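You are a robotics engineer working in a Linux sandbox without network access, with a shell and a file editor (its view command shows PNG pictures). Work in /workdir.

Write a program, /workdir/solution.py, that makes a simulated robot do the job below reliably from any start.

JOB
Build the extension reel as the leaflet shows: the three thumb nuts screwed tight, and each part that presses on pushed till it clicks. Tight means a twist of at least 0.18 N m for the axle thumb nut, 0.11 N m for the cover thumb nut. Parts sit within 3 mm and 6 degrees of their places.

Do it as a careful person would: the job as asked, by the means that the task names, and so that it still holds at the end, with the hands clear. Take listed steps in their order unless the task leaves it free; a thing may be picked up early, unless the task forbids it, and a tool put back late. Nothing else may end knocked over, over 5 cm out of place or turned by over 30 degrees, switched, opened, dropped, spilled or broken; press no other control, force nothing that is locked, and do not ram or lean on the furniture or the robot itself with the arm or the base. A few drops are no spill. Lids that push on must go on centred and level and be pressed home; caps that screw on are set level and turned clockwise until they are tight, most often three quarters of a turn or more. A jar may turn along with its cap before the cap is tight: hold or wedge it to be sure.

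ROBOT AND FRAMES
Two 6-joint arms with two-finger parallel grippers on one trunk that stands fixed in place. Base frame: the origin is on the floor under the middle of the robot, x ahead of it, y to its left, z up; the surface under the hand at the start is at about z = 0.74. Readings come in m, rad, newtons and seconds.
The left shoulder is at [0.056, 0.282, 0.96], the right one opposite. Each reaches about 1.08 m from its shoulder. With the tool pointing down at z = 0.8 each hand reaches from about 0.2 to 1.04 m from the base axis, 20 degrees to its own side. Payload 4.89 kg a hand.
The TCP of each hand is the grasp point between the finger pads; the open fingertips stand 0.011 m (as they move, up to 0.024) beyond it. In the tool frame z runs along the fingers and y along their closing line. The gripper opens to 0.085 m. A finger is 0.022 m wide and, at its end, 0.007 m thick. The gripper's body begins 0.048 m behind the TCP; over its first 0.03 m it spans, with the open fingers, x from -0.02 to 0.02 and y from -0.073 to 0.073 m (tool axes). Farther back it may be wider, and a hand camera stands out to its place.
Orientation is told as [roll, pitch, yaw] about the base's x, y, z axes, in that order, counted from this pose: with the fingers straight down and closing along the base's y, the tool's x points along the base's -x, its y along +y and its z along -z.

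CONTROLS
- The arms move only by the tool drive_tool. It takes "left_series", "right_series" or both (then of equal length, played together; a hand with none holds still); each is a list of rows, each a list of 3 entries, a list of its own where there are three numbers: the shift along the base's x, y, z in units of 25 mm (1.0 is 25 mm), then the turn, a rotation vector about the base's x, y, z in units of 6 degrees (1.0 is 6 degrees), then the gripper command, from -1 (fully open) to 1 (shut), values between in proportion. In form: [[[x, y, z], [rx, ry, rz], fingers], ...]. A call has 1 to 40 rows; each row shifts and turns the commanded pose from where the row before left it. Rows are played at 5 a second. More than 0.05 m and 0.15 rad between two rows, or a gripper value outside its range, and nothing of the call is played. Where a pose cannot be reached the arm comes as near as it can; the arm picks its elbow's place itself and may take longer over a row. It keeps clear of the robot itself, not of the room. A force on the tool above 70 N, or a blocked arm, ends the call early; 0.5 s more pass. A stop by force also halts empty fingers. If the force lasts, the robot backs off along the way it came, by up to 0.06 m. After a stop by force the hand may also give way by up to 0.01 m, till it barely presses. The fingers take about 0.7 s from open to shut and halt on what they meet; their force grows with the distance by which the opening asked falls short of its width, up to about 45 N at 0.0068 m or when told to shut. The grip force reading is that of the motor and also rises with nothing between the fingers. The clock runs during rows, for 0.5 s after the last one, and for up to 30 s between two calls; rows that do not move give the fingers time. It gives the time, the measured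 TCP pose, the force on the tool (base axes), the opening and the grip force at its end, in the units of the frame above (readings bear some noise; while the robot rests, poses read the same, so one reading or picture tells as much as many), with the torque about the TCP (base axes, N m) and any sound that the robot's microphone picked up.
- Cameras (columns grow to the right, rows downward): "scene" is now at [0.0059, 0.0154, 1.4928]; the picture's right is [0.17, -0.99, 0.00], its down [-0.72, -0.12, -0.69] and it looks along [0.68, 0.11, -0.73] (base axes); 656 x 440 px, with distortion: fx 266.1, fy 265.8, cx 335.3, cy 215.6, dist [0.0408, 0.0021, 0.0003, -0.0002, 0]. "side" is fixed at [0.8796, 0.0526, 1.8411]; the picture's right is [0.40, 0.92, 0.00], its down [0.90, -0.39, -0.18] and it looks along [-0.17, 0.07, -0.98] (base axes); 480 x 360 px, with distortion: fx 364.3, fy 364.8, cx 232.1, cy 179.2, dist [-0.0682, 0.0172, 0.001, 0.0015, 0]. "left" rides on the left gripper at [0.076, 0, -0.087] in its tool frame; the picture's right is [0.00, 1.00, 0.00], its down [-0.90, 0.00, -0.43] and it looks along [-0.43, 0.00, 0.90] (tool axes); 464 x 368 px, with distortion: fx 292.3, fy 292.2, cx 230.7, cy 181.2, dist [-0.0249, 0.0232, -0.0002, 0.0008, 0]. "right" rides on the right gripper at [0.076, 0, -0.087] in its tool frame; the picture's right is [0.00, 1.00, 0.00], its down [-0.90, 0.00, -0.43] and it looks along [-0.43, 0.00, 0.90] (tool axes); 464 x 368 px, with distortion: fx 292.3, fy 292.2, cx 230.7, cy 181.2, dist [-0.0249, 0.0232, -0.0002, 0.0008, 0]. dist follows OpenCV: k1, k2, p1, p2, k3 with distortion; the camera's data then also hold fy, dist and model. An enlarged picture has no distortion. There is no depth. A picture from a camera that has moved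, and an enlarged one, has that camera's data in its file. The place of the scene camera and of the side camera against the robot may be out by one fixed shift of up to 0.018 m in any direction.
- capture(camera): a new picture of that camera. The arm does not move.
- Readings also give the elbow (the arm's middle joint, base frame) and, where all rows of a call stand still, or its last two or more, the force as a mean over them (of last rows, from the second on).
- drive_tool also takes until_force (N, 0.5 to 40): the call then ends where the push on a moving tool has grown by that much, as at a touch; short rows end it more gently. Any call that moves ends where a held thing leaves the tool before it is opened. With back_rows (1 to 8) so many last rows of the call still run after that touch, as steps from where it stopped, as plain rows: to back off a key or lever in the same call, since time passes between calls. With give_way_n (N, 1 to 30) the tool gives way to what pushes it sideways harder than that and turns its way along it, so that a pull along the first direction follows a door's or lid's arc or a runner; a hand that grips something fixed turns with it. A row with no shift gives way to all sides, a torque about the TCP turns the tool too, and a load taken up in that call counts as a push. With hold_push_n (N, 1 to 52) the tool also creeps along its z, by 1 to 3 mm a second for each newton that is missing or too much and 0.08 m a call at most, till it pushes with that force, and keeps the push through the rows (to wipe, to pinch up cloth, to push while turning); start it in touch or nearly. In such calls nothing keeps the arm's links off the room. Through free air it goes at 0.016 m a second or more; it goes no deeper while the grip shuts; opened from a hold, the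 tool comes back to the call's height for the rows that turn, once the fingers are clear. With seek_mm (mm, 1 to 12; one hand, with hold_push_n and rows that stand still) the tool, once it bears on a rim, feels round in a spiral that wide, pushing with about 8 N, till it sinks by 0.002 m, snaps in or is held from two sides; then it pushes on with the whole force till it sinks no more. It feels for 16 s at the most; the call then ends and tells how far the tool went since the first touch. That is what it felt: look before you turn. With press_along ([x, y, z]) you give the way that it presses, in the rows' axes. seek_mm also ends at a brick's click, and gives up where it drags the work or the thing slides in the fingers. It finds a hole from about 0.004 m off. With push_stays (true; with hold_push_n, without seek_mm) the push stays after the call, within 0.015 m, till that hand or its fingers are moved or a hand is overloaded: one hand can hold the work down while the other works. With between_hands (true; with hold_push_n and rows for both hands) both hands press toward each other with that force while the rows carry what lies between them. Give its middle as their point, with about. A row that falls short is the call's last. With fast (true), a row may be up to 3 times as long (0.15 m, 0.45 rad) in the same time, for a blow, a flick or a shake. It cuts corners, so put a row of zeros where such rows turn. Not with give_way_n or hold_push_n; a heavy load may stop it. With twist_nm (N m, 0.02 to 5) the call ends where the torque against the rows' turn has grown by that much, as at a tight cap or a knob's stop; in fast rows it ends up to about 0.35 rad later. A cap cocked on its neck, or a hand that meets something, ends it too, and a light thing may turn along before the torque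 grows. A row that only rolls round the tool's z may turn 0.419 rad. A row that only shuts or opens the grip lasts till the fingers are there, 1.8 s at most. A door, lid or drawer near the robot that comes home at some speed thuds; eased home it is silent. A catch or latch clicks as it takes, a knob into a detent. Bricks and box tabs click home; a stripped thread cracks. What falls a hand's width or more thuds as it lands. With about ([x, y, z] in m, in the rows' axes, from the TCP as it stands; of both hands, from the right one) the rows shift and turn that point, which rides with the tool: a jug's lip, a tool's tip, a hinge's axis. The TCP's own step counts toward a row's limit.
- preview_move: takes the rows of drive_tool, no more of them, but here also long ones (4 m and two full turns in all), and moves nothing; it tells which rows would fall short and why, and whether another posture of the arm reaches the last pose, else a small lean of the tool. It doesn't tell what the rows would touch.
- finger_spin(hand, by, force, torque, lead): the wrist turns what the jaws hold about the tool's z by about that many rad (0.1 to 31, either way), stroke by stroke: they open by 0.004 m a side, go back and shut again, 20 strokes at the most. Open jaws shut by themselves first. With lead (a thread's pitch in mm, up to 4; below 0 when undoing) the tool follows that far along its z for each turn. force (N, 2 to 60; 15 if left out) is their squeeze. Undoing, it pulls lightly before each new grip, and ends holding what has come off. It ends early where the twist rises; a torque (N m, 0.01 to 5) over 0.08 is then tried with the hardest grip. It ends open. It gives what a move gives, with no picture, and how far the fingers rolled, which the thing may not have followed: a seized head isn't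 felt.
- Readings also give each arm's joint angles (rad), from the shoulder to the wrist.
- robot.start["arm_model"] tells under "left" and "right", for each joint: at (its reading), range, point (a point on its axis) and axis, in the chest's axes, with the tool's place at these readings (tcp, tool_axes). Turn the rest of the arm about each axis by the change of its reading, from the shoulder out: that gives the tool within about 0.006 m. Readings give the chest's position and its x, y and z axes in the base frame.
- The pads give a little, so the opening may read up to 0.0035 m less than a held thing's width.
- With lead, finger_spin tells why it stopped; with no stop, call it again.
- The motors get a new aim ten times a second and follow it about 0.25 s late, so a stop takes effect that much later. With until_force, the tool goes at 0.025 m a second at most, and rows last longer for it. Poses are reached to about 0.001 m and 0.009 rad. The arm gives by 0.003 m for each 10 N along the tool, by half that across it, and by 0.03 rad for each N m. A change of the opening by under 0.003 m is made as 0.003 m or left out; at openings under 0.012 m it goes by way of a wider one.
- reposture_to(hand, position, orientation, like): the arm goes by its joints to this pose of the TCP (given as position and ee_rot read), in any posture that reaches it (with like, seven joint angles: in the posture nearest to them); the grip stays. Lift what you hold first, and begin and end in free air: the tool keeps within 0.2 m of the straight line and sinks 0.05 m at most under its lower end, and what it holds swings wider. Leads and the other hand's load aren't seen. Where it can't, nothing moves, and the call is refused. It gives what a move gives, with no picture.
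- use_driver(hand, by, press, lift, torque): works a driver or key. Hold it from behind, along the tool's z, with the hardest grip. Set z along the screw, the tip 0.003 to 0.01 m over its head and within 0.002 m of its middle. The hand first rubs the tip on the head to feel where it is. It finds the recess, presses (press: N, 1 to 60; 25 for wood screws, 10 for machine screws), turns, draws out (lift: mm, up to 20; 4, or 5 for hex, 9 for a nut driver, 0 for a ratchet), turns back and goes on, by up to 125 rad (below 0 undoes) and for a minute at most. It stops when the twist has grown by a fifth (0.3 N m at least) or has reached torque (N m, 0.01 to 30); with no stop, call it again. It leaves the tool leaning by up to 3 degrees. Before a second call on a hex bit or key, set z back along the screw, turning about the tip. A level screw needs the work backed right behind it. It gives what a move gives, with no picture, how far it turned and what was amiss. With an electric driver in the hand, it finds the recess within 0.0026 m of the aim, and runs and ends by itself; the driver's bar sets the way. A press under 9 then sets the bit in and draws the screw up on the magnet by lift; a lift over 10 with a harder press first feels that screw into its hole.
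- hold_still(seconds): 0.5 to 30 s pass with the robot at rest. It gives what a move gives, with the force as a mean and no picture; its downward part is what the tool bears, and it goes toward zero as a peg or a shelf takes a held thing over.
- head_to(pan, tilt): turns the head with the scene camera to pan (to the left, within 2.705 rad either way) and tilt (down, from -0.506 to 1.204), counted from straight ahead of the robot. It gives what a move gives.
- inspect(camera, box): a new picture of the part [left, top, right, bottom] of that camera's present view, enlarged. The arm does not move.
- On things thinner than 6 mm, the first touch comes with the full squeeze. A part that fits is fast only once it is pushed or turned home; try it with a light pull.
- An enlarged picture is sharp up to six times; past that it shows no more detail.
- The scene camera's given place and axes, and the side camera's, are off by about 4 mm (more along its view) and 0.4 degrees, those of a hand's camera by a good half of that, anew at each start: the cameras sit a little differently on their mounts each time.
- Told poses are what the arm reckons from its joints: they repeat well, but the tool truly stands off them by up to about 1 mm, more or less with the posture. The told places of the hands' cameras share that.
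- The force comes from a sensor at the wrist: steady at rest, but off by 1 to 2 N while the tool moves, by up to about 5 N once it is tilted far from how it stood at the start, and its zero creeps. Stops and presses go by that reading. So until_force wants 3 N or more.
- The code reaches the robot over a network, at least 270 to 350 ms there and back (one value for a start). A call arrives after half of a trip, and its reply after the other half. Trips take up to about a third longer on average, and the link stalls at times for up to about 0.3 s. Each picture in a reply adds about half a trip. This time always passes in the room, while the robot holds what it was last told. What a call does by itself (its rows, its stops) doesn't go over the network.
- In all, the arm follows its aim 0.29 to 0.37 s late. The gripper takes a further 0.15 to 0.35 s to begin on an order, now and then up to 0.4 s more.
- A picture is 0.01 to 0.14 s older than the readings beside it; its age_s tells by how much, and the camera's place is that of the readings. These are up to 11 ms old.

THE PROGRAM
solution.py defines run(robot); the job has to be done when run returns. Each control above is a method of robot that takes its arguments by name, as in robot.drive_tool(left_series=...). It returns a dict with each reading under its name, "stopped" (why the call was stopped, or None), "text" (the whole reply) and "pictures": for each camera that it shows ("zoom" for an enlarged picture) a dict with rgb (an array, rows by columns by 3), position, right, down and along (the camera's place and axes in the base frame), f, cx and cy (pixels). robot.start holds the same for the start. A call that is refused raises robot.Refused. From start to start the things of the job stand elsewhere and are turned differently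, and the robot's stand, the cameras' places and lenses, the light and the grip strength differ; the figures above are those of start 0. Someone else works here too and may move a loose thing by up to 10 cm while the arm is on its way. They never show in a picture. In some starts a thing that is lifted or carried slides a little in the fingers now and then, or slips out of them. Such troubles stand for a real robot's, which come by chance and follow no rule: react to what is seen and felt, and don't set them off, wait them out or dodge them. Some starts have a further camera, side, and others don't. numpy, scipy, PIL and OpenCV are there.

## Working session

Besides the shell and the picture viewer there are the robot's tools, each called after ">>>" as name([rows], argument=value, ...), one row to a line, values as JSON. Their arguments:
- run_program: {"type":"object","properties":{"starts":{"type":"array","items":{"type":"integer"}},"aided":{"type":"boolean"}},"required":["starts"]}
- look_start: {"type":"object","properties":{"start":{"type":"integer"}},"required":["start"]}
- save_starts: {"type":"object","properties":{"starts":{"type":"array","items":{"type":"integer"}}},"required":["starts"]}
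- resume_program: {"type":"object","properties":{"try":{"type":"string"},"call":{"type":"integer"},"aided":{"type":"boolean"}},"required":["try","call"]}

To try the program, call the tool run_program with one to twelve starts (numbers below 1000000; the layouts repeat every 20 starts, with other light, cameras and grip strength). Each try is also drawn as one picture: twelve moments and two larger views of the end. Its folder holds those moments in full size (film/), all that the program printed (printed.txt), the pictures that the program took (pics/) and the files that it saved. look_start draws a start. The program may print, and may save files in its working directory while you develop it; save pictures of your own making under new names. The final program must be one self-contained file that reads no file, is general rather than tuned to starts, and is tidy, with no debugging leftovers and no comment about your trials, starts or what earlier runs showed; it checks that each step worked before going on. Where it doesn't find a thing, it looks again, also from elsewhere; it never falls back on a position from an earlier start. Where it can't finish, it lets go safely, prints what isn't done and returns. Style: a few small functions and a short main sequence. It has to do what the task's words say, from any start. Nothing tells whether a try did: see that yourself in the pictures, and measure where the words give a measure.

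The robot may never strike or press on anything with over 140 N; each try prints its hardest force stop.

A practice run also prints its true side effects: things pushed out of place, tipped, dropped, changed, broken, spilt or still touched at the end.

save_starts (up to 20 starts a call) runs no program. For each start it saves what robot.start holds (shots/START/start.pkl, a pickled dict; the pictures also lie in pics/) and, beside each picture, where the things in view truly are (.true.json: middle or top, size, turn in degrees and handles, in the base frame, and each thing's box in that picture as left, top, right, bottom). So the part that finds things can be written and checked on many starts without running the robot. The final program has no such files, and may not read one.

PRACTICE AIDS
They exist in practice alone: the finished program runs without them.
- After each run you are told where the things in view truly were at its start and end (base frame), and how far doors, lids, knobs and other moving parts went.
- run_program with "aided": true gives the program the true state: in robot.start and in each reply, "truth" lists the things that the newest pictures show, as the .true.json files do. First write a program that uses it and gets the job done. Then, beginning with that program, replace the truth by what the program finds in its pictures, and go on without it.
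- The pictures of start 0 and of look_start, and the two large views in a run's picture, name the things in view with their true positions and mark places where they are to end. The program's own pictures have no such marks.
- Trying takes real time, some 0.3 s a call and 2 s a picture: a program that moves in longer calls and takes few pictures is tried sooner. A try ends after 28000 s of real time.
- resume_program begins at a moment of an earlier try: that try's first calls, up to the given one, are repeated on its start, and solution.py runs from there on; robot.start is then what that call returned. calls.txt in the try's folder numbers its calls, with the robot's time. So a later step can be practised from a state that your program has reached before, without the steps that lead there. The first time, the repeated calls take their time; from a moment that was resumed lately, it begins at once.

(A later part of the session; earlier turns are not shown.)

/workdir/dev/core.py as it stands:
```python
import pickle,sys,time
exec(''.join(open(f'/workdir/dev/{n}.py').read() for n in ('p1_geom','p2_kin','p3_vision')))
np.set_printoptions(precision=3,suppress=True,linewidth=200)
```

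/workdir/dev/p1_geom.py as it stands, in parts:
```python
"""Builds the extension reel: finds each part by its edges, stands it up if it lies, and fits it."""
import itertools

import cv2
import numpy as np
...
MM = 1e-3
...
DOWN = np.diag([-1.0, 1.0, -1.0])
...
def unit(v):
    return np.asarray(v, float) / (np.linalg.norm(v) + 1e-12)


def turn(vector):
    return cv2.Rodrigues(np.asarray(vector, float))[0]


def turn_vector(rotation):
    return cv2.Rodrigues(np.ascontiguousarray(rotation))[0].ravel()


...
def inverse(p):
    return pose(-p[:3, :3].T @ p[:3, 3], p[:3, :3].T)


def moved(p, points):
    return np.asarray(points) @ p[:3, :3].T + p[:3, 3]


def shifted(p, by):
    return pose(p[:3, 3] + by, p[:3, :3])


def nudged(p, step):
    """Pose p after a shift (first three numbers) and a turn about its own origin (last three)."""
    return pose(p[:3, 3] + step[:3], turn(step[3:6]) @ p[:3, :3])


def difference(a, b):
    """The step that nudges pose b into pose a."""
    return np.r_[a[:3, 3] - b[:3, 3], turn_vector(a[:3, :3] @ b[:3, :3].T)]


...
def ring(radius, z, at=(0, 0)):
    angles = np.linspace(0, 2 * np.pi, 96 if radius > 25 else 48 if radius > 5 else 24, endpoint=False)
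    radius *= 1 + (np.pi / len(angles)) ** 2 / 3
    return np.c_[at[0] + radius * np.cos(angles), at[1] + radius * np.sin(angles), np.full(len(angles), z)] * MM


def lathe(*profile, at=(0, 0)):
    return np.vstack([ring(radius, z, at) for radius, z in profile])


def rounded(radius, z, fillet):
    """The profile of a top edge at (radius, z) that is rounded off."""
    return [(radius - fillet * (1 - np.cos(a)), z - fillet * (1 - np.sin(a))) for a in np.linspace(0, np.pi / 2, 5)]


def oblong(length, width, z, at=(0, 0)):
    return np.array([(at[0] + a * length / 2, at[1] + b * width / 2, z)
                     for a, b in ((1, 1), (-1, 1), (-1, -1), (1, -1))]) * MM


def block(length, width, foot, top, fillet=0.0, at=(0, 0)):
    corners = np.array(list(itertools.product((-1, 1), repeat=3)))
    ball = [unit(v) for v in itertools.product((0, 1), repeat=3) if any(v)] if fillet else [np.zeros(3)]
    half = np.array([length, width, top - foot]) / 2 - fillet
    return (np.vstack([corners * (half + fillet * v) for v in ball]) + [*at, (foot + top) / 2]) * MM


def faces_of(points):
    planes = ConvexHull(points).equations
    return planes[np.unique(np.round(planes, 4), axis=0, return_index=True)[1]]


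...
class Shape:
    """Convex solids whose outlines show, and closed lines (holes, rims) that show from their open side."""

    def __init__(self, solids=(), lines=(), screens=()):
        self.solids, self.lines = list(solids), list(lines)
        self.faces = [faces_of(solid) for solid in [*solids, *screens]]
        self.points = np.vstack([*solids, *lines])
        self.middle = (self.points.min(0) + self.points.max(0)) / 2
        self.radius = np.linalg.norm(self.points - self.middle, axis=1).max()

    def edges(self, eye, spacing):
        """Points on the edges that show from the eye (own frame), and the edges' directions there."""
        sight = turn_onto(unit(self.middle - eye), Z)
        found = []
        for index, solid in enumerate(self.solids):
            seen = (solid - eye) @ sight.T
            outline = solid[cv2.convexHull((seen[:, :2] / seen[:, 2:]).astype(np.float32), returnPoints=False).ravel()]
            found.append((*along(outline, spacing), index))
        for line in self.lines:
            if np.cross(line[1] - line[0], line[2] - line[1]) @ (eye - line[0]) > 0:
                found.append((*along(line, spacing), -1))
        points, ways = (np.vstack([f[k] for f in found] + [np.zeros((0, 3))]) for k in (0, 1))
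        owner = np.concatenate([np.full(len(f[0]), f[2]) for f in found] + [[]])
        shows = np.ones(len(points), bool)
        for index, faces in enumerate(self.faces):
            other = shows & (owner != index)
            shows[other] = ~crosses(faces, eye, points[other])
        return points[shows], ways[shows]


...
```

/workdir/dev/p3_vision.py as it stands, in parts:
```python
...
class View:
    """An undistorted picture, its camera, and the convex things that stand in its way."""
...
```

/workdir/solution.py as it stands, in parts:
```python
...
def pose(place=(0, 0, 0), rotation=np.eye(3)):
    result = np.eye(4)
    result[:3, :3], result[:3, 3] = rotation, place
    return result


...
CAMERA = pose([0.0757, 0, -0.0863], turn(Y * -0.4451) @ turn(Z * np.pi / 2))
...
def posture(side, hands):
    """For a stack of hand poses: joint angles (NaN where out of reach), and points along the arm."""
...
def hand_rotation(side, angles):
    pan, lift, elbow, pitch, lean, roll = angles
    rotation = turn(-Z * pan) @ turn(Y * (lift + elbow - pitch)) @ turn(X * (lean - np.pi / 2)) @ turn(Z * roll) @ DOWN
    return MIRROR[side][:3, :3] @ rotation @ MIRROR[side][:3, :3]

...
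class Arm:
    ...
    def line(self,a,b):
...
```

View /workdir/m.png

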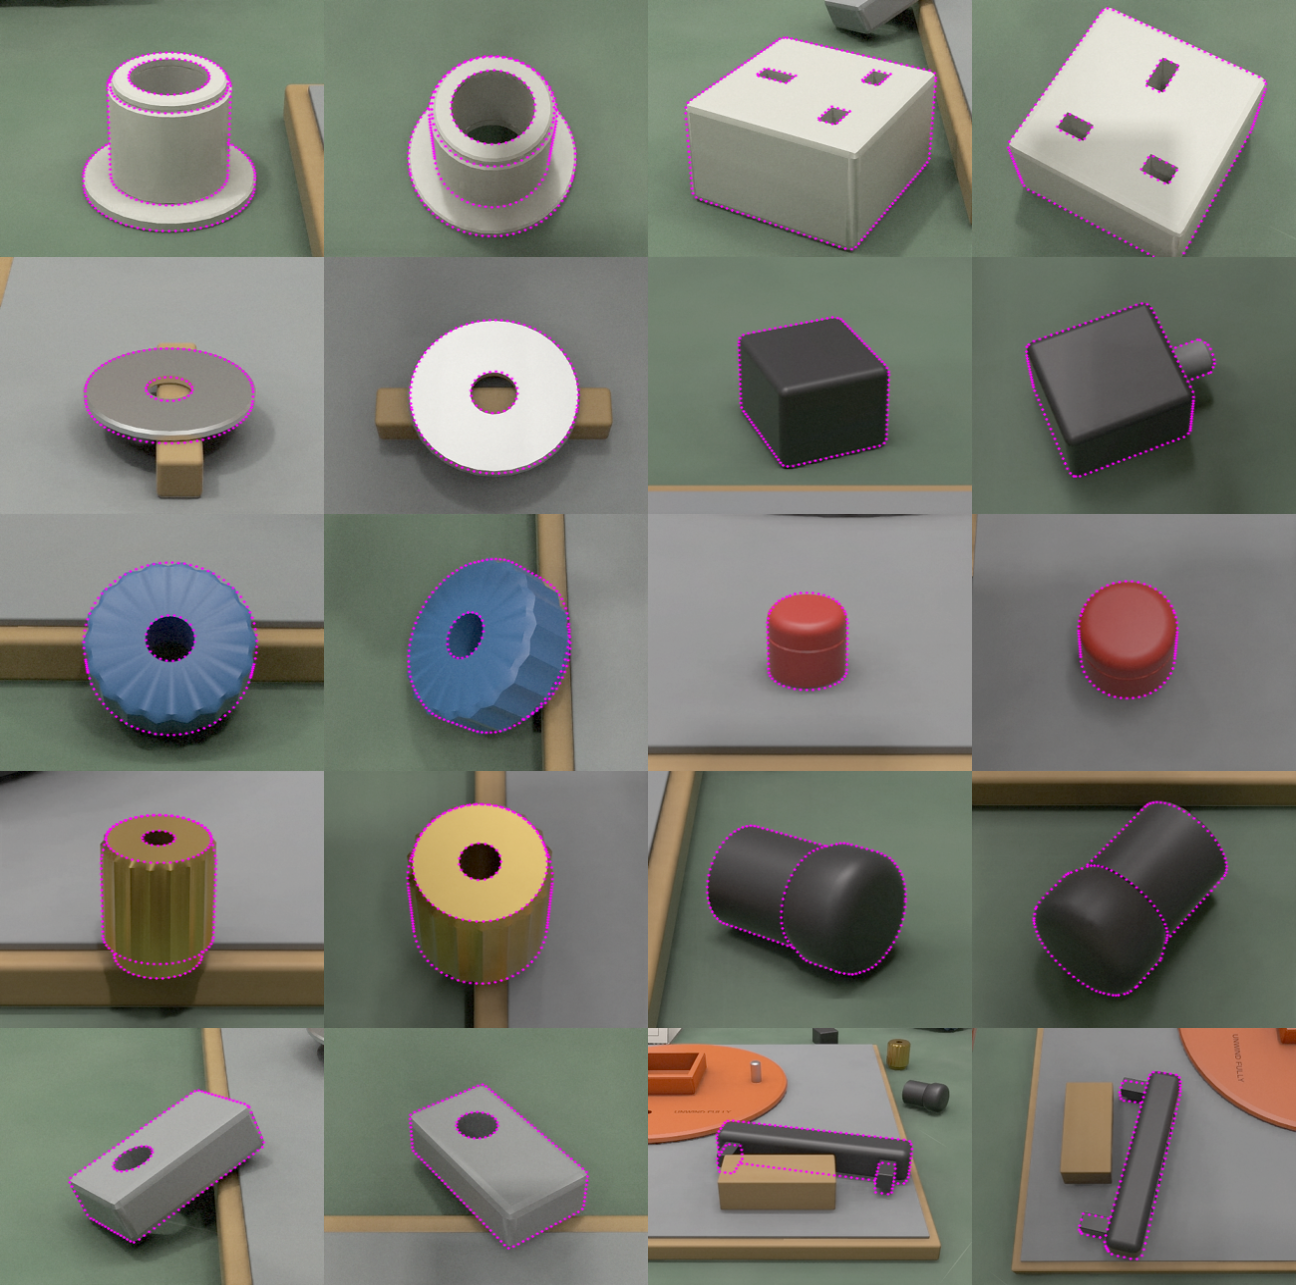

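```bash
cd /workdir
cat > dev/t.py <<'E'
import sys; sys.path.insert(0,'dev')
from core import *
import json
def back(p,u,v,z):
    d=np.array(p['along'])+np.array(p['right'])*(u-p['cx'])/p['f']+np.array(p['down'])*(v-p['cy'])/p['f']; return np.array(p['position'])+d*(z-p['position'][2])/d[2]
p=json.load(open('runs/002_start0/pics/001_zoom.json'))
print([back(p,*q,1.005) for q in((49,38),(601,87))],back(p,25,421,0.745))
p=json.load(open('runs/002_start0/pics/007_zoom.json'))
print('leaflet corner',back(p,293,102,0.745)); 
print('block top',[back(p,*q,0.770) for q in((425,321),(504,329),(507,356),(420,347))],'foot',[back(p,*q,0.752) for q in((505,372),(420,363))])
print('board',back(p,521,138,0.752),back(p,572,411,0.752))
p=json.load(open('runs/002_start0/pics/006_zoom.json'));print('board',back(p,253,46,0.752),back(p,129,273,0.752))
E
python3 dev/t.py
```

```text
[array([1.039, 0.296, 1.005]), array([ 1.027, -0.123,  1.005])] [0.889 0.3   0.745]
leaflet corner [ 0.877 -0.12   0.745]
block top [array([ 0.609, -0.215,  0.77 ]), array([ 0.611, -0.274,  0.77 ]), array([ 0.586, -0.273,  0.77 ]), array([ 0.583, -0.209,  0.77 ])] foot [array([ 0.584, -0.277,  0.752]), array([ 0.582, -0.213,  0.752])]
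board [ 0.854 -0.323  0.752] [ 0.557 -0.321  0.752]
board [0.853 0.475 0.752] [0.558 0.474 0.752]
```

```bash
cd /workdir; python3 - <<'E'
s=open('dev/p1_geom.py').read()
s=s.replace('''def block(length, width, foot, top, fillet=0.0, at=(0, 0)):
    corners = np.array(list(itertools.product((-1, 1), repeat=3)))
    ball = [unit(v) for v in itertools.product((0, 1), repeat=3) if any(v)] if fillet else [np.zeros(3)]
    half = np.array([length, width, top - foot]) / 2 - fillet
    return (np.vstack([corners * (half + fillet * v) for v in ball]) + [*at, (foot + top) / 2]) * MM
''','''def block(length, width, foot, top, at=(0, 0), fillet=0.0, chamfer=0.0):
    corners = np.array(list(itertools.product((-1, 1), repeat=3)))
    ball = [unit(v) for v in itertools.product((0, 1), repeat=3) if any(v)]
    cuts = [fillet * (1 - v) for v in ball] if fillet else chamfer * (1 - np.eye(3)) if chamfer else [0]
    half = np.array([length, width, top - foot]) / 2
    return (np.vstack([corners * (half - cut) for cut in cuts]) + [*at, (foot + top) / 2]) * MM


def tube(inner, outer, foot, top):
    """A round wall, as convex pieces."""
    walls = np.stack([ring(radius, z) for radius in (inner, outer) for z in (foot, top)])
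    return [walls[:, np.arange(k, k + 7, 3) % 96].reshape(-1, 3) for k in range(0, 96, 6)]


def on_side(line, x):
    """A flat line set upright on the face at x."""
    return np.c_[np.full(len(line), x * MM), line[:, 0] * np.sign(x), line[:, 1]]


def on_foot(line):
    return line[::-1]
''')
s=s.replace('''    """Convex solids whose outlines show, and closed lines (holes, rims) that show from their open side."""

    def __init__(self, solids=(), lines=(), screens=()):
        self.solids, self.lines = list(solids), list(lines)
        self.faces = [faces_of(solid) for solid in [*solids, *screens]]
''','''    """Convex solids whose outlines show, closed lines (holes, rims) that show from their open side,
    and further convex bulk that only takes up room."""

    def __init__(self, solids=(), lines=(), bulk=()):
        self.solids, self.lines, self.body = list(solids), list(lines), [*solids, *bulk]
        self.faces = [faces_of(solid) for solid in self.body]
''')
s=s.replace("import itertools\n","import itertools\nfrom dataclasses import dataclass\n")
open('dev/p1_geom.py','w').write(s)
E
cat > dev/p4_parts.py <<'E'

# ---------------------------------------------------------------- the kit
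# A part's frame sits in the middle of its foot, with z up, x toward the handle and y to the left, as built.

STUDS = ((56, 0), (-56, 0))
SHAPES = {
    "shell": Shape(
        [lathe((8, 8), (8, 34.5), (7, 35.5)), lathe((3.95, 35.5), (3.95, 49.7), (3, 51))],
        [ring(3, 51), ring(92.8, 52.2), ring(88.6, 52.2), oblong(12.7, 22.7, 21.1, (-104.5, 0)),
         oblong(9.7, 9.7, 22.9, (124, 45)), oblong(9.7, 9.7, 22.9, (124, -45))],
        [*tube(88.8, 92.8, 0, 52.2), lathe((90, 0), (90, 8)), block(23.4, 33.4, 0, 21.1, (-104.5, 0)),
         block(50, 20, 0, 22.9, (111, 45)), block(50, 20, 0, 22.9, (111, -45))]),
    "bearing bush": Shape(
        [lathe((19, 0), (19, 2.5)), lathe((13, 2.5), (13, 24.5)), lathe((12.3, 24.5), (12.3, 25.9), (11.5, 26.7))],
        [ring(8.4, 26.7), on_foot(ring(8.4, 0))]),
    "reel drum": Shape(
        [lathe((85, 0), (85, 2.4)), lathe((17.5, 2.4), (17.5, 22.4)),
         *[lathe((2.47, 40.9), (2.47, 55.6), (1.5, 57), at=at) for at in STUDS]],
        [ring(57.4, 40.9), ring(53.85, 40.9), ring(13.5, 22.4), *[ring(1.5, 57, at) for at in STUDS]],
        tube(53.9, 57.4, 2.4, 40.9)),
    "axle washer": Shape([lathe((15.5, 0), (15.5, 1.8))], [ring(4.3, 1.8), on_foot(ring(4.3, 0))]),
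    "axle thumb nut": Shape(
        [lathe((12.5, 0), (12.5, 4)), lathe((15.3, 4), (15.3, 12.2), (14.1, 14))],
        [ring(4.3, 14), on_foot(ring(4.3, 0)), on_foot(ring(12.5, 0))]),
    "carrying handle": Shape(
        [block(20, 114, 15, 35, fillet=3.5), block(9, 9, 0, 15, (0, 45)), block(9, 9, 0, 15, (0, -45))]),
    "lead guide": Shape(
        [block(12, 22, 0, 40, chamfer=1.4)], [on_side(ring(4.7, 0, (0, 27)), x) for x in (6, -6)]),
    "drum cover": Shape(
        [lathe((93.6, 0), (93.6, 3), (92.1, 4.5)), lathe((4, 4.5), (4, 20.2), (3, 21), at=(0, -70)),
         block(54.2, 54.2, 4.5, 20, chamfer=0.8), block(22.6, 26.7, 4.5, 14, (0, 66.2), chamfer=0.8)],
        [*[ring(3.15, 4.5, at) for at in STUDS], oblong(46.7, 46.7, 20), oblong(16.7, 20.7, 14, (0, 66.2)),
         ring(3, 21, (0, -70))]),
    "cover thumb nut": Shape(
        [lathe((8, 0), (8, 4.3)), lathe((9.93, 4.3), (9.93, 21.5), (9.03, 24))],
        [ring(2.82, 24), ring(9.03, 24), on_foot(ring(2.82, 0)), on_foot(ring(8, 0))]),
    "thermal cutout": Shape([block(16, 20, 0, 22, fillet=1.5), lathe((3, 22), (3, 28), (2, 29))]),
    "reset button": Shape([lathe((7, 0), *rounded(7, 12.4, 2))], [on_foot(ring(3.3, 0))]),
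    "crank grip": Shape(
        [lathe((9.5, 0), (9.5, 17)), lathe((9.5, 17), (11, 20.5), *rounded(11, 30.5, 3.8))], [on_foot(ring(4.3, 0))]),
    "socket module": Shape(
        [block(46, 46, 0, 28, chamfer=1.3)],
        [oblong(8.7, 4.7, 28, (11.1, 0)), oblong(4.7, 7.1, 28, (-11.1, 11.1)), oblong(4.7, 7.1, 28, (-11.1, -11.1))]),
    "board": Shape(
        [block(300, 800, -12, 0), block(26, 62, 0, 18, (-110, -320)), block(46, 8, 0, 8, (35, 357))], [],
        [block(1200, 100, -12, 900, (0, -730)), block(250, 300, -12, 60, (375, 510)), block(250, 300, -12, 60, (375, -530))]),
    "leaflet": Shape(
        [], [np.array([(0, 210, 4), (0, -210, 4), (150, -210, 264), (150, 210, 264)]) * MM],
        [block(195 - x, 420, 0, (x + 10) * 1.76, (97.5 + x / 2, 0)) for x in range(0, 150, 10)]),
}
FACES = {"up": np.eye(3), "broad": turn(Y * np.pi / 2), "narrow": turn(X * np.pi / 2), "down": turn(Y * np.pi)}


def resting_rotations(name):
    """The ways in which a loose part may stand, lie or lean."""
    yaws = [turn(Z * angle) for angle in np.radians(np.arange(0, 360, 15))]
    if name in ("reel drum", "drum cover", "shell"):
        return [turn(Z * angle) for angle in np.radians(np.arange(0, 360, 5))]
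    if name in ("carrying handle", "lead guide", "thermal cutout", "socket module"):
        leans = [np.eye(3), *[turn(0.33 * way) for way in (X, -X, Y, -Y)]]
        return [yaw @ lean @ face for yaw in yaws for face in FACES.values() for lean in leans]
    return [FACES["up"], FACES["down"], *[yaw @ turn(Y * tilt) for yaw in yaws for tilt in np.radians(np.arange(18, 170, 18))]]

E
cat > dev/p5_world.py <<'E'

# ---------------------------------------------------------------- the room to move in

CELL, CORNER = 2 * MM, np.array([-0.2, -1.2])
BOARD_THICKNESS = 12 * MM


def fingertip(width):
    """How far the fingertips stand beyond the TCP at an opening."""
    return np.sqrt(0.05715 ** 2 - (width / 2 - 0.006) ** 2) - 0.033


def gripper_boxes(width):
    """The gripper as boxes in the tool frame: pads, their backs and their links first, then the body and camera."""
    half, tip = width / 2 / MM, fingertip(width) / MM
    fingers = [(22, 7, tip - 38, tip, half + 3.5), (16, 7, tip - 38, tip - 6, half + 10), (28, 32, tip - 58, tip - 38, half + 14)]
    return [*[block(*box, (0, side * y)) for *box, y in fingers for side in (1, -1)],
            block(40, 146, -100, -62), block(40, 40, -100, -48), block(93, 80, -150, -80, (-6.5, 0)),
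            block(40, 32, -115, -80, (82, 0))]


def skin(points, gap):
    """Points on the surface of the box that bounds these."""
    axes = [np.linspace(a, b, int(np.ceil((b - a) / gap)) + 1) for a, b in zip(points.min(0), points.max(0))]
    grid = np.stack(np.meshgrid(*axes), -1).reshape(-1, 3)
    return grid[((grid == grid.min(0)) | (grid == grid.max(0))).any(1)]


class Terrain:
    """The heights of all that stands on the table."""

    def __init__(self, places, without=()):
        self.table = places["board"][2, 3] - BOARD_THICKNESS
        self.heights = np.full((1200, 850), self.table, np.float32)
        bodies = [moved(p, solid) for name, p in places.items() if name not in without for solid in shape_of(name).body]
        for solid in sorted(bodies, key=lambda points: points[:, 2].max()):
            outline = cv2.convexHull(np.round((solid[:, :2] - CORNER) / CELL * 16).astype(np.int32))
            cv2.fillConvexPoly(self.heights, outline, float(solid[:, 2].max()), shift=4)
        self.widened = {0: self.heights}

    def height(self, points, margin=0):
        """The greatest height within a margin (in cells) of each point."""
        if margin not in self.widened:
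            self.widened[margin] = cv2.dilate(self.heights, np.ones((2 * margin + 1,) * 2))
        column, row = np.moveaxis(np.round(np.nan_to_num(points[..., :2] - CORNER) / CELL).astype(int), -1, 0)
        return self.widened[margin][row.clip(0, 1199), column.clip(0, 849)]

    def gap(self, poses, points, margin):
        """For each pose, the least height of these points over the terrain."""
        placed = points @ poses[:, :3, :3].transpose(0, 2, 1) + poses[:, None, :3, 3]
        return (placed[..., 2] - self.height(placed, margin)).min(1)

    def clearance(self, side, hands, width, margin=1):
        """For each hand pose, the gripper's least height over the terrain; -1 where the arm cannot be there."""
        hands = np.reshape(hands, (-1, 4, 4))
        angles, bones = posture(side, hands)
        fits = ~np.isnan(angles).any(1) & (bones[..., 2] - 0.065 > self.height(bones, 42)).all(1)
        boxes, result = gripper_boxes(width), np.full(len(hands), -1.0)
        fingers = np.vstack([skin(box, 6 * MM) for box in boxes[:4]])
        body = np.vstack([skin(box, 18 * MM) for box in boxes[4:]])
        result[fits] = np.minimum(self.gap(hands[fits], fingers, margin), self.gap(hands[fits], body, margin + 4) - 3 * MM)
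        return result

    def in_sight(self, eyes, target):
        rays = target + (eyes - target)[:, None] * np.linspace(0.04, 1, 60)[:, None]
        return (rays[..., 2] > self.height(rays)).all(1)


def shape_of(name):
    return SHAPES[name.rstrip(" 12")]

E
cat > dev/p6_arm.py <<'E'

# ---------------------------------------------------------------- one arm

OPEN = 0.085
REST = np.zeros(6)


class Trouble(Exception):
    """A step did not work out."""


class Arm:
    def __init__(self, robot, side):
        self.robot, self.side, self.reading = robot, side, robot.start
        self.opening = OPEN
        self.mount = np.eye(4)
        self.skew = np.zeros(6)
        self.load = np.zeros((0, 3))
        picture = robot.start["pictures"][side]
        self.lens = picture["f"], np.array([picture["cx"], picture["cy"]]), np.array(picture["rgb"].shape[1::-1])

    def read(self, name):
        return np.array(self.reading[f"{self.side}_{name}"])

    @property
    def hand(self):
        """The TCP's pose, in the frame in which the hand's camera is told."""
        roll, pitch, yaw = self.read("ee_rot")
        return nudged(pose(self.read("position"), turn(Z * yaw) @ turn(Y * pitch) @ turn(X * roll) @ DOWN), self.skew)

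    def play(self, steps, **options):
        """Plays steps (shift and turn in the base frame); returns why they were stopped, if they were."""
        grip = float(np.clip(1 - 2 * self.opening / OPEN, -1, 1))
        rows = [[(step[:3] / 0.025).tolist(), (step[3:] / np.radians(6)).tolist(), grip] for step in steps]
        for first in range(0, len(rows), 40):
            self.reading = self.robot.drive_tool(**{f"{self.side}_series": rows[first:first + 40]}, **options)
            if self.reading["stopped"]:
                break
        return self.reading["stopped"]

    def way(self, start, goal, stride):
        """Poses on the straight line from start to goal, turning as the joints would."""
        first, last = posture(self.side, [start, goal])[0]
        swing = np.linalg.norm(difference(goal, start)[3:])
        by_joints = not np.isnan(first + last).any() and np.abs(last - first).max() > 0.3
        if by_joints:
            swing = max(np.linalg.norm(turn_vector(hand_rotation(self.side, first + (last - first) * (t + 0.1))
                                                   @ hand_rotation(self.side, first + (last - first) * t).T))
                        for t in (0, 0.3, 0.6, 0.9)) * 10
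        count = int(max(np.linalg.norm(goal[:3, 3] - start[:3, 3]) / stride, swing / 0.135)) + 1
        poses = [nudged(start, difference(goal, start) * k / count) for k in range(1, count)]
        for k, p in enumerate(poses if by_joints else (), 1):
            p[:3, :3] = hand_rotation(self.side, first + (last - first) * k / count)
        return [*poses, goal]

    def move(self, *goals, stride=0.045, **options):
        """Goes straight through the goals."""
        poses = [self.hand]
        for goal in goals:
            poses += [*self.way(poses[-1], goal, stride), goal]
        return self.play([difference(b, a) for a, b in zip(poses, poses[1:])], **options)

    def room(self, terrain, hands):
        """The clearance that gripper and load have in passing through these poses."""
        hands = np.reshape(hands, (-1, 4, 4))
        gaps = terrain.clearance(self.side, hands, float(self.read("grip_width")), 4)
        return np.minimum(gaps, terrain.gap(hands, self.load, 4)) if len(self.load) else gaps

    def travel(self, terrain, goal):
        """Goes to the goal over all that stands in between."""
        start = self.hand
        needed = min(0.025, self.room(terrain, [start, goal]).min() - 2 * MM)
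        for lift, pull in sorted(itertools.product((0, 0.03, 0.06, 0.1, 0.16), (0, 0.04, 0.1, 0.2)), key=sum):
            level = max(start[2, 3], goal[2, 3]) + lift
            stops = [shifted(p, [-pull, 0, level - p[2, 3]]) for p in (start, goal)] if lift or pull else []
            poses = [p for a, b in zip([start, *stops], [*stops, goal]) for p in self.way(a, b, 0.01)]
            if self.room(terrain, poses).min() >= max(needed, -0.5):
                stopped = self.move(*stops, goal)
                if stopped:
                    raise Trouble(f"the {self.side} arm was {stopped}")
                return
        raise Trouble(f"the {self.side} arm found no free way")

    def fingers(self, opening):
        self.opening = min(opening, OPEN)
        self.play([REST])

    def look(self, target, radius):
        """A picture of what lies within the radius of the target."""
        f, centre, size = self.lens
        seen = moved(inverse(self.hand @ CAMERA @ self.mount), target)
        half = np.minimum(max(f * radius / seen[2], size[1] / 12) * size / size[1], size / 2)
        middle = np.clip(seen[:2] / seen[2] * f + centre, half, size - half)
        box = np.round(np.r_[middle - half, middle + half]).astype(int).tolist()
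        view = View(self.robot.inspect(camera=self.side, box=box)["pictures"]["zoom"], self.mount)
        view.hand = view.told @ inverse(CAMERA)
        self.skew = self.skew + difference(view.hand, self.hand)
        view.screens = [faces_of(moved(view.hand, box)) for box in gripper_boxes(float(self.read("grip_width")))[:6]]
        return view

    def vantages(self, terrain, target, distance, count):
        """Reachable hand poses that look at the target from different sides, a steep one first."""
        options = []
        for yaw, pitch in itertools.product(np.radians(np.arange(-150, 151, 30)), (0.25, 0, -0.3)):
            axes = turn(Z * yaw) @ turn(Y * pitch) @ DOWN @ CAMERA[:3, :3]
            options.append(pose(target - distance * axes @ unit([0, -0.12, 1]), axes) @ inverse(CAMERA))
        options = np.array(options)
        eyes = (options @ CAMERA)[:, :3, 3]
        usable = self.room(terrain, options) > 0.02
        cost = np.where(usable, 0.0, np.inf) + 2 * ~terrain.in_sight(eyes, target)
        cost += 0.2 * np.abs(np.nan_to_num(posture(self.side, options)[0][:, 5]))
        rays, chosen = (eyes - target) / distance, []
        for _ in range(count):
            apart = np.arccos((rays @ rays[chosen].T).clip(-1, 1)).min(1) if chosen else rays[:, 2]
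            chosen.append(np.argmin(cost - 2.5 * apart.clip(0, 0.85 if chosen else 1)))
        if not usable.any():
            raise Trouble(f"the {self.side} arm cannot look at {np.round(target, 2)}")
        return options[chosen]

    def survey(self, terrain, target, radius, count=2):
        """Pictures of the target from several sides."""
        views = []
        for vantage in self.vantages(terrain, target, 0.19 + radius, count):
            self.travel(terrain, vantage)
            views.append(self.look(target, radius))
        return views

E
cat > dev/rec.py <<'E'

import pickle, time
class Rec:
    """dev: keeps every zoom picture with a tag"""
    def __init__(s,robot): s._r=robot; s.log=[]; s.tag=None; s.start=robot.start; s.last=None
    def __getattr__(s,n):
        f=getattr(s._r,n)
        if n!='inspect': return f
        def g(**k):
            r=f(**k); p=dict(r['pictures']['zoom']); p['png']=cv2.imencode('.png',p.pop('rgb'))[1]; s.log.append(dict(tag=s.tag,side=k['camera'],pic=p)); return r
        return g
E
cat > dev/collect.py <<'E'
def run(robot):
    robot=Rec(robot); T=robot.start['truth']; rng=np.random.default_rng(1); t0=time.time()
    arms=dict(left=Arm(robot,'left'),right=Arm(robot,'right'))
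    b=np.array([t for t in T if 'board' in t['name']][0]['centre'])*[1,1,0]+[0,0,.752]
    places={'board':pose(b),'shell':pose(b+[-.005,0,0]),'leaflet':pose(b+[.176,.04,-.012])}
    park={'left':pose([0.45,0.5,1.05],DOWN),'right':pose([0.42,-0.33,1.05],DOWN)}
    ter=Terrain(places)
    for s in arms: arms[s].move(park[s])
    robot.tag='scene'; robot.inspect(camera='scene',box=[128,60,528,330])
    for s,a in arms.items():
        sg=1 if s=='left' else -1
        robot.tag='cal'; ax=b+[-.005,0,.035]
        for k,v in enumerate(a.vantages(ter,ax,0.2,5)):
            a.travel(ter,v); a.look(ax,0.025); a.look(ax,0.15)
        robot.tag='survey'
        for x,y in((-.1,.2),(.1,.2),(.1,.44),(-.1,.44)):
            t=b+[x,sg*y,0]; v=a.vantages(ter,t,0.38,1)[0]; a.travel(ter,v); a.look(t,1)
        for t in sorted(T,key=lambda t:t['centre'][0]):
            n=t['name']; c=np.array(t['centre'])
            if n in('reel parts board','reel leaflet','reel shell') or (c[1]-b[1])*sg<0: continue
            c=np.r_[c[:2]+rng.normal(0,.004,2),.762]; robot.tag=(n,tuple(t['centre']),tuple(c))
            try: a.survey(ter,c,SHAPES[n].radius+0.018,3)
            except Trouble as e: print(n,e)
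        a.travel(ter,park[s])
    pickle.dump((robot.log,T),open('log.pkl','wb')); print('real',time.time()-t0)
E
cat dev/p[1-6]_*.py dev/rec.py dev/collect.py > solution.py; python3 -c "
import solution"
```

```text
(no output)
```

>>> run_program(starts=[20,26], aided=true)

```text
start 20: the program ran to its end; ended at 232 s after 129 calls; force stops 0; side effects: none; picture: runs/006_start20/film.png
truly, at the start (base frame, m): bearing bush middle [0.818, 0.508, 0.753], turned -143.0 degrees; reel drum middle [0.689, 0.299, 0.781], turned 162.0 degrees; axle washer middle [0.733, 0.437, 0.761], turned -90.0 degrees; drum cover middle [0.738, -0.145, 0.763], turned -90.0 degrees; axle thumb nut middle [0.539, 0.185, 0.753], turned -112.0 degrees; lead guide middle [0.671, 0.491, 0.754], turned -147.0 degrees; cover thumb nut middle [0.549, -0.011, 0.764], turned 142.0 degrees; cover thumb nut middle [0.813, -0.335, 0.752], turned 70.0 degrees; thermal cutout middle [0.882, -0.27, 0.748], turned 113.0 degrees; reset button middle [0.577, -0.136, 0.758], turned -145.0 degrees; socket module middle [0.569, 0.517, 0.754], turned -29.0 degrees; crank grip middle [0.726, -0.344, 0.75], turned -36.0 degrees; carrying handle middle [0.614, -0.256, 0.762], turned 76.0 degrees; reel shell middle [0.703, 0.08, 0.778], turned -90.0 degrees; reel parts board middle [0.698, 0.08, 0.755], turned -90.0 degrees
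truly, at the end (base frame, m): bearing bush middle [0.818, 0.508, 0.753], turned -143.0 degrees; reel drum middle [0.689, 0.299, 0.781], turned 162.0 degrees; axle washer middle [0.733, 0.437, 0.761], turned -90.0 degrees; drum cover middle [0.738, -0.145, 0.763], turned -90.0 degrees; axle thumb nut middle [0.539, 0.185, 0.753], turned -112.0 degrees; lead guide middle [0.671, 0.491, 0.754], turned -147.0 degrees; cover thumb nut middle [0.549, -0.011, 0.764], turned 142.0 degrees; cover thumb nut middle [0.813, -0.335, 0.752], turned 70.0 degrees; thermal cutout middle [0.882, -0.27, 0.748], turned 113.0 degrees; reset button middle [0.577, -0.136, 0.758], turned -145.0 degrees; socket module middle [0.569, 0.517, 0.754], turned -29.0 degrees; crank grip middle [0.726, -0.344, 0.75], turned -36.0 degrees; carrying handle middle [0.614, -0.256, 0.762], turned 76.0 degrees
real 174.82312321662903

start 26: the program ran to its end; ended at 223 s after 129 calls; force stops 0; side effects: none; picture: runs/006_start26/film.png
truly, at the start (base frame, m): bearing bush middle [0.669, 0.186, 0.765], turned 130.0 degrees; reel drum middle [0.843, 0.25, 0.781], turned -90.0 degrees; axle washer middle [0.833, 0.387, 0.761], turned -90.0 degrees; drum cover middle [0.838, -0.195, 0.763], turned -90.0 degrees; axle thumb nut middle [0.739, 0.449, 0.747], turned -36.0 degrees; lead guide middle [0.848, 0.443, 0.753], turned 36.0 degrees; cover thumb nut middle [0.651, -0.294, 0.764], turned -139.0 degrees; cover thumb nut middle [0.993, -0.239, 0.752], turned -106.0 degrees; thermal cutout middle [0.802, -0.401, 0.748], turned 95.0 degrees; reset button middle [0.701, -0.415, 0.746], turned 117.0 degrees; socket module middle [0.67, 0.46, 0.76], turned 68.0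 degrees; crank grip middle [0.734, -0.317, 0.763], turned 47.0 degrees; carrying handle middle [0.688, -0.29, 0.772], turned -90.0 degrees; reel shell middle [0.803, 0.03, 0.778], turned -90.0 degrees; reel parts board middle [0.798, 0.03, 0.755], turned -90.0 degrees
truly, at the end (base frame, m): bearing bush middle [0.669, 0.186, 0.765], turned 130.0 degrees; reel drum middle [0.843, 0.25, 0.781], turned -90.0 degrees; axle washer middle [0.833, 0.387, 0.761], turned -90.0 degrees; drum cover middle [0.838, -0.195, 0.763], turned -90.0 degrees; axle thumb nut middle [0.739, 0.449, 0.747], turned -36.0 degrees; lead guide middle [0.848, 0.443, 0.753], turned 36.0 degrees; cover thumb nut middle [0.651, -0.294, 0.764], turned -139.0 degrees; cover thumb nut middle [0.993, -0.239, 0.752], turned -106.0 degrees; thermal cutout middle [0.802, -0.401, 0.748], turned 95.0 degrees; reset button middle [0.701, -0.415, 0.746], turned 117.0 degrees; socket module middle [0.67, 0.46, 0.76], turned 68.0 degrees; crank grip middle [0.734, -0.317, 0.763], turned 47.0 degrees; carrying handle middle [0.688, -0.29, 0.772], turned -90.0 degrees
real 166.8555555343628
```

```bash
cd /workdir; ls; ls dev runs runs/006_start20; wc -l dev/p*.py
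```

```text
a.png
b.png
c.png
dev
m.png
m2.png
pics
runs
shots
solution.py
start0
tab.py
tab.txt
tab2.py
dev:
arm0.py
base0.py
collect.py
core.py
kin_test.py
m1.py
m2.py
m3.pkl
m3.py
m4.pkl
m4.py
m5.pkl
m5.py
m6.pkl
m6.py
m7.py
m8.py
measure.py
mont.py
ortho.py
p1_geom.py
p2_kin.py
p3_vision.py
p4_parts.py
p5_world.py
p6_arm.py
rec.py
t.py

runs:
002_start0
003_start0
004_start0
005_start12
006_start20
006_start26

runs/006_start20:
calls.txt
film
film.png
log.pkl
pics
printed.txt
solution.py
  176 dev/p1_geom.py
   41 dev/p2_kin.py
  147 dev/p3_vision.py
   63 dev/p4_parts.py
   71 dev/p5_world.py
  127 dev/p6_arm.py
  625 total
```

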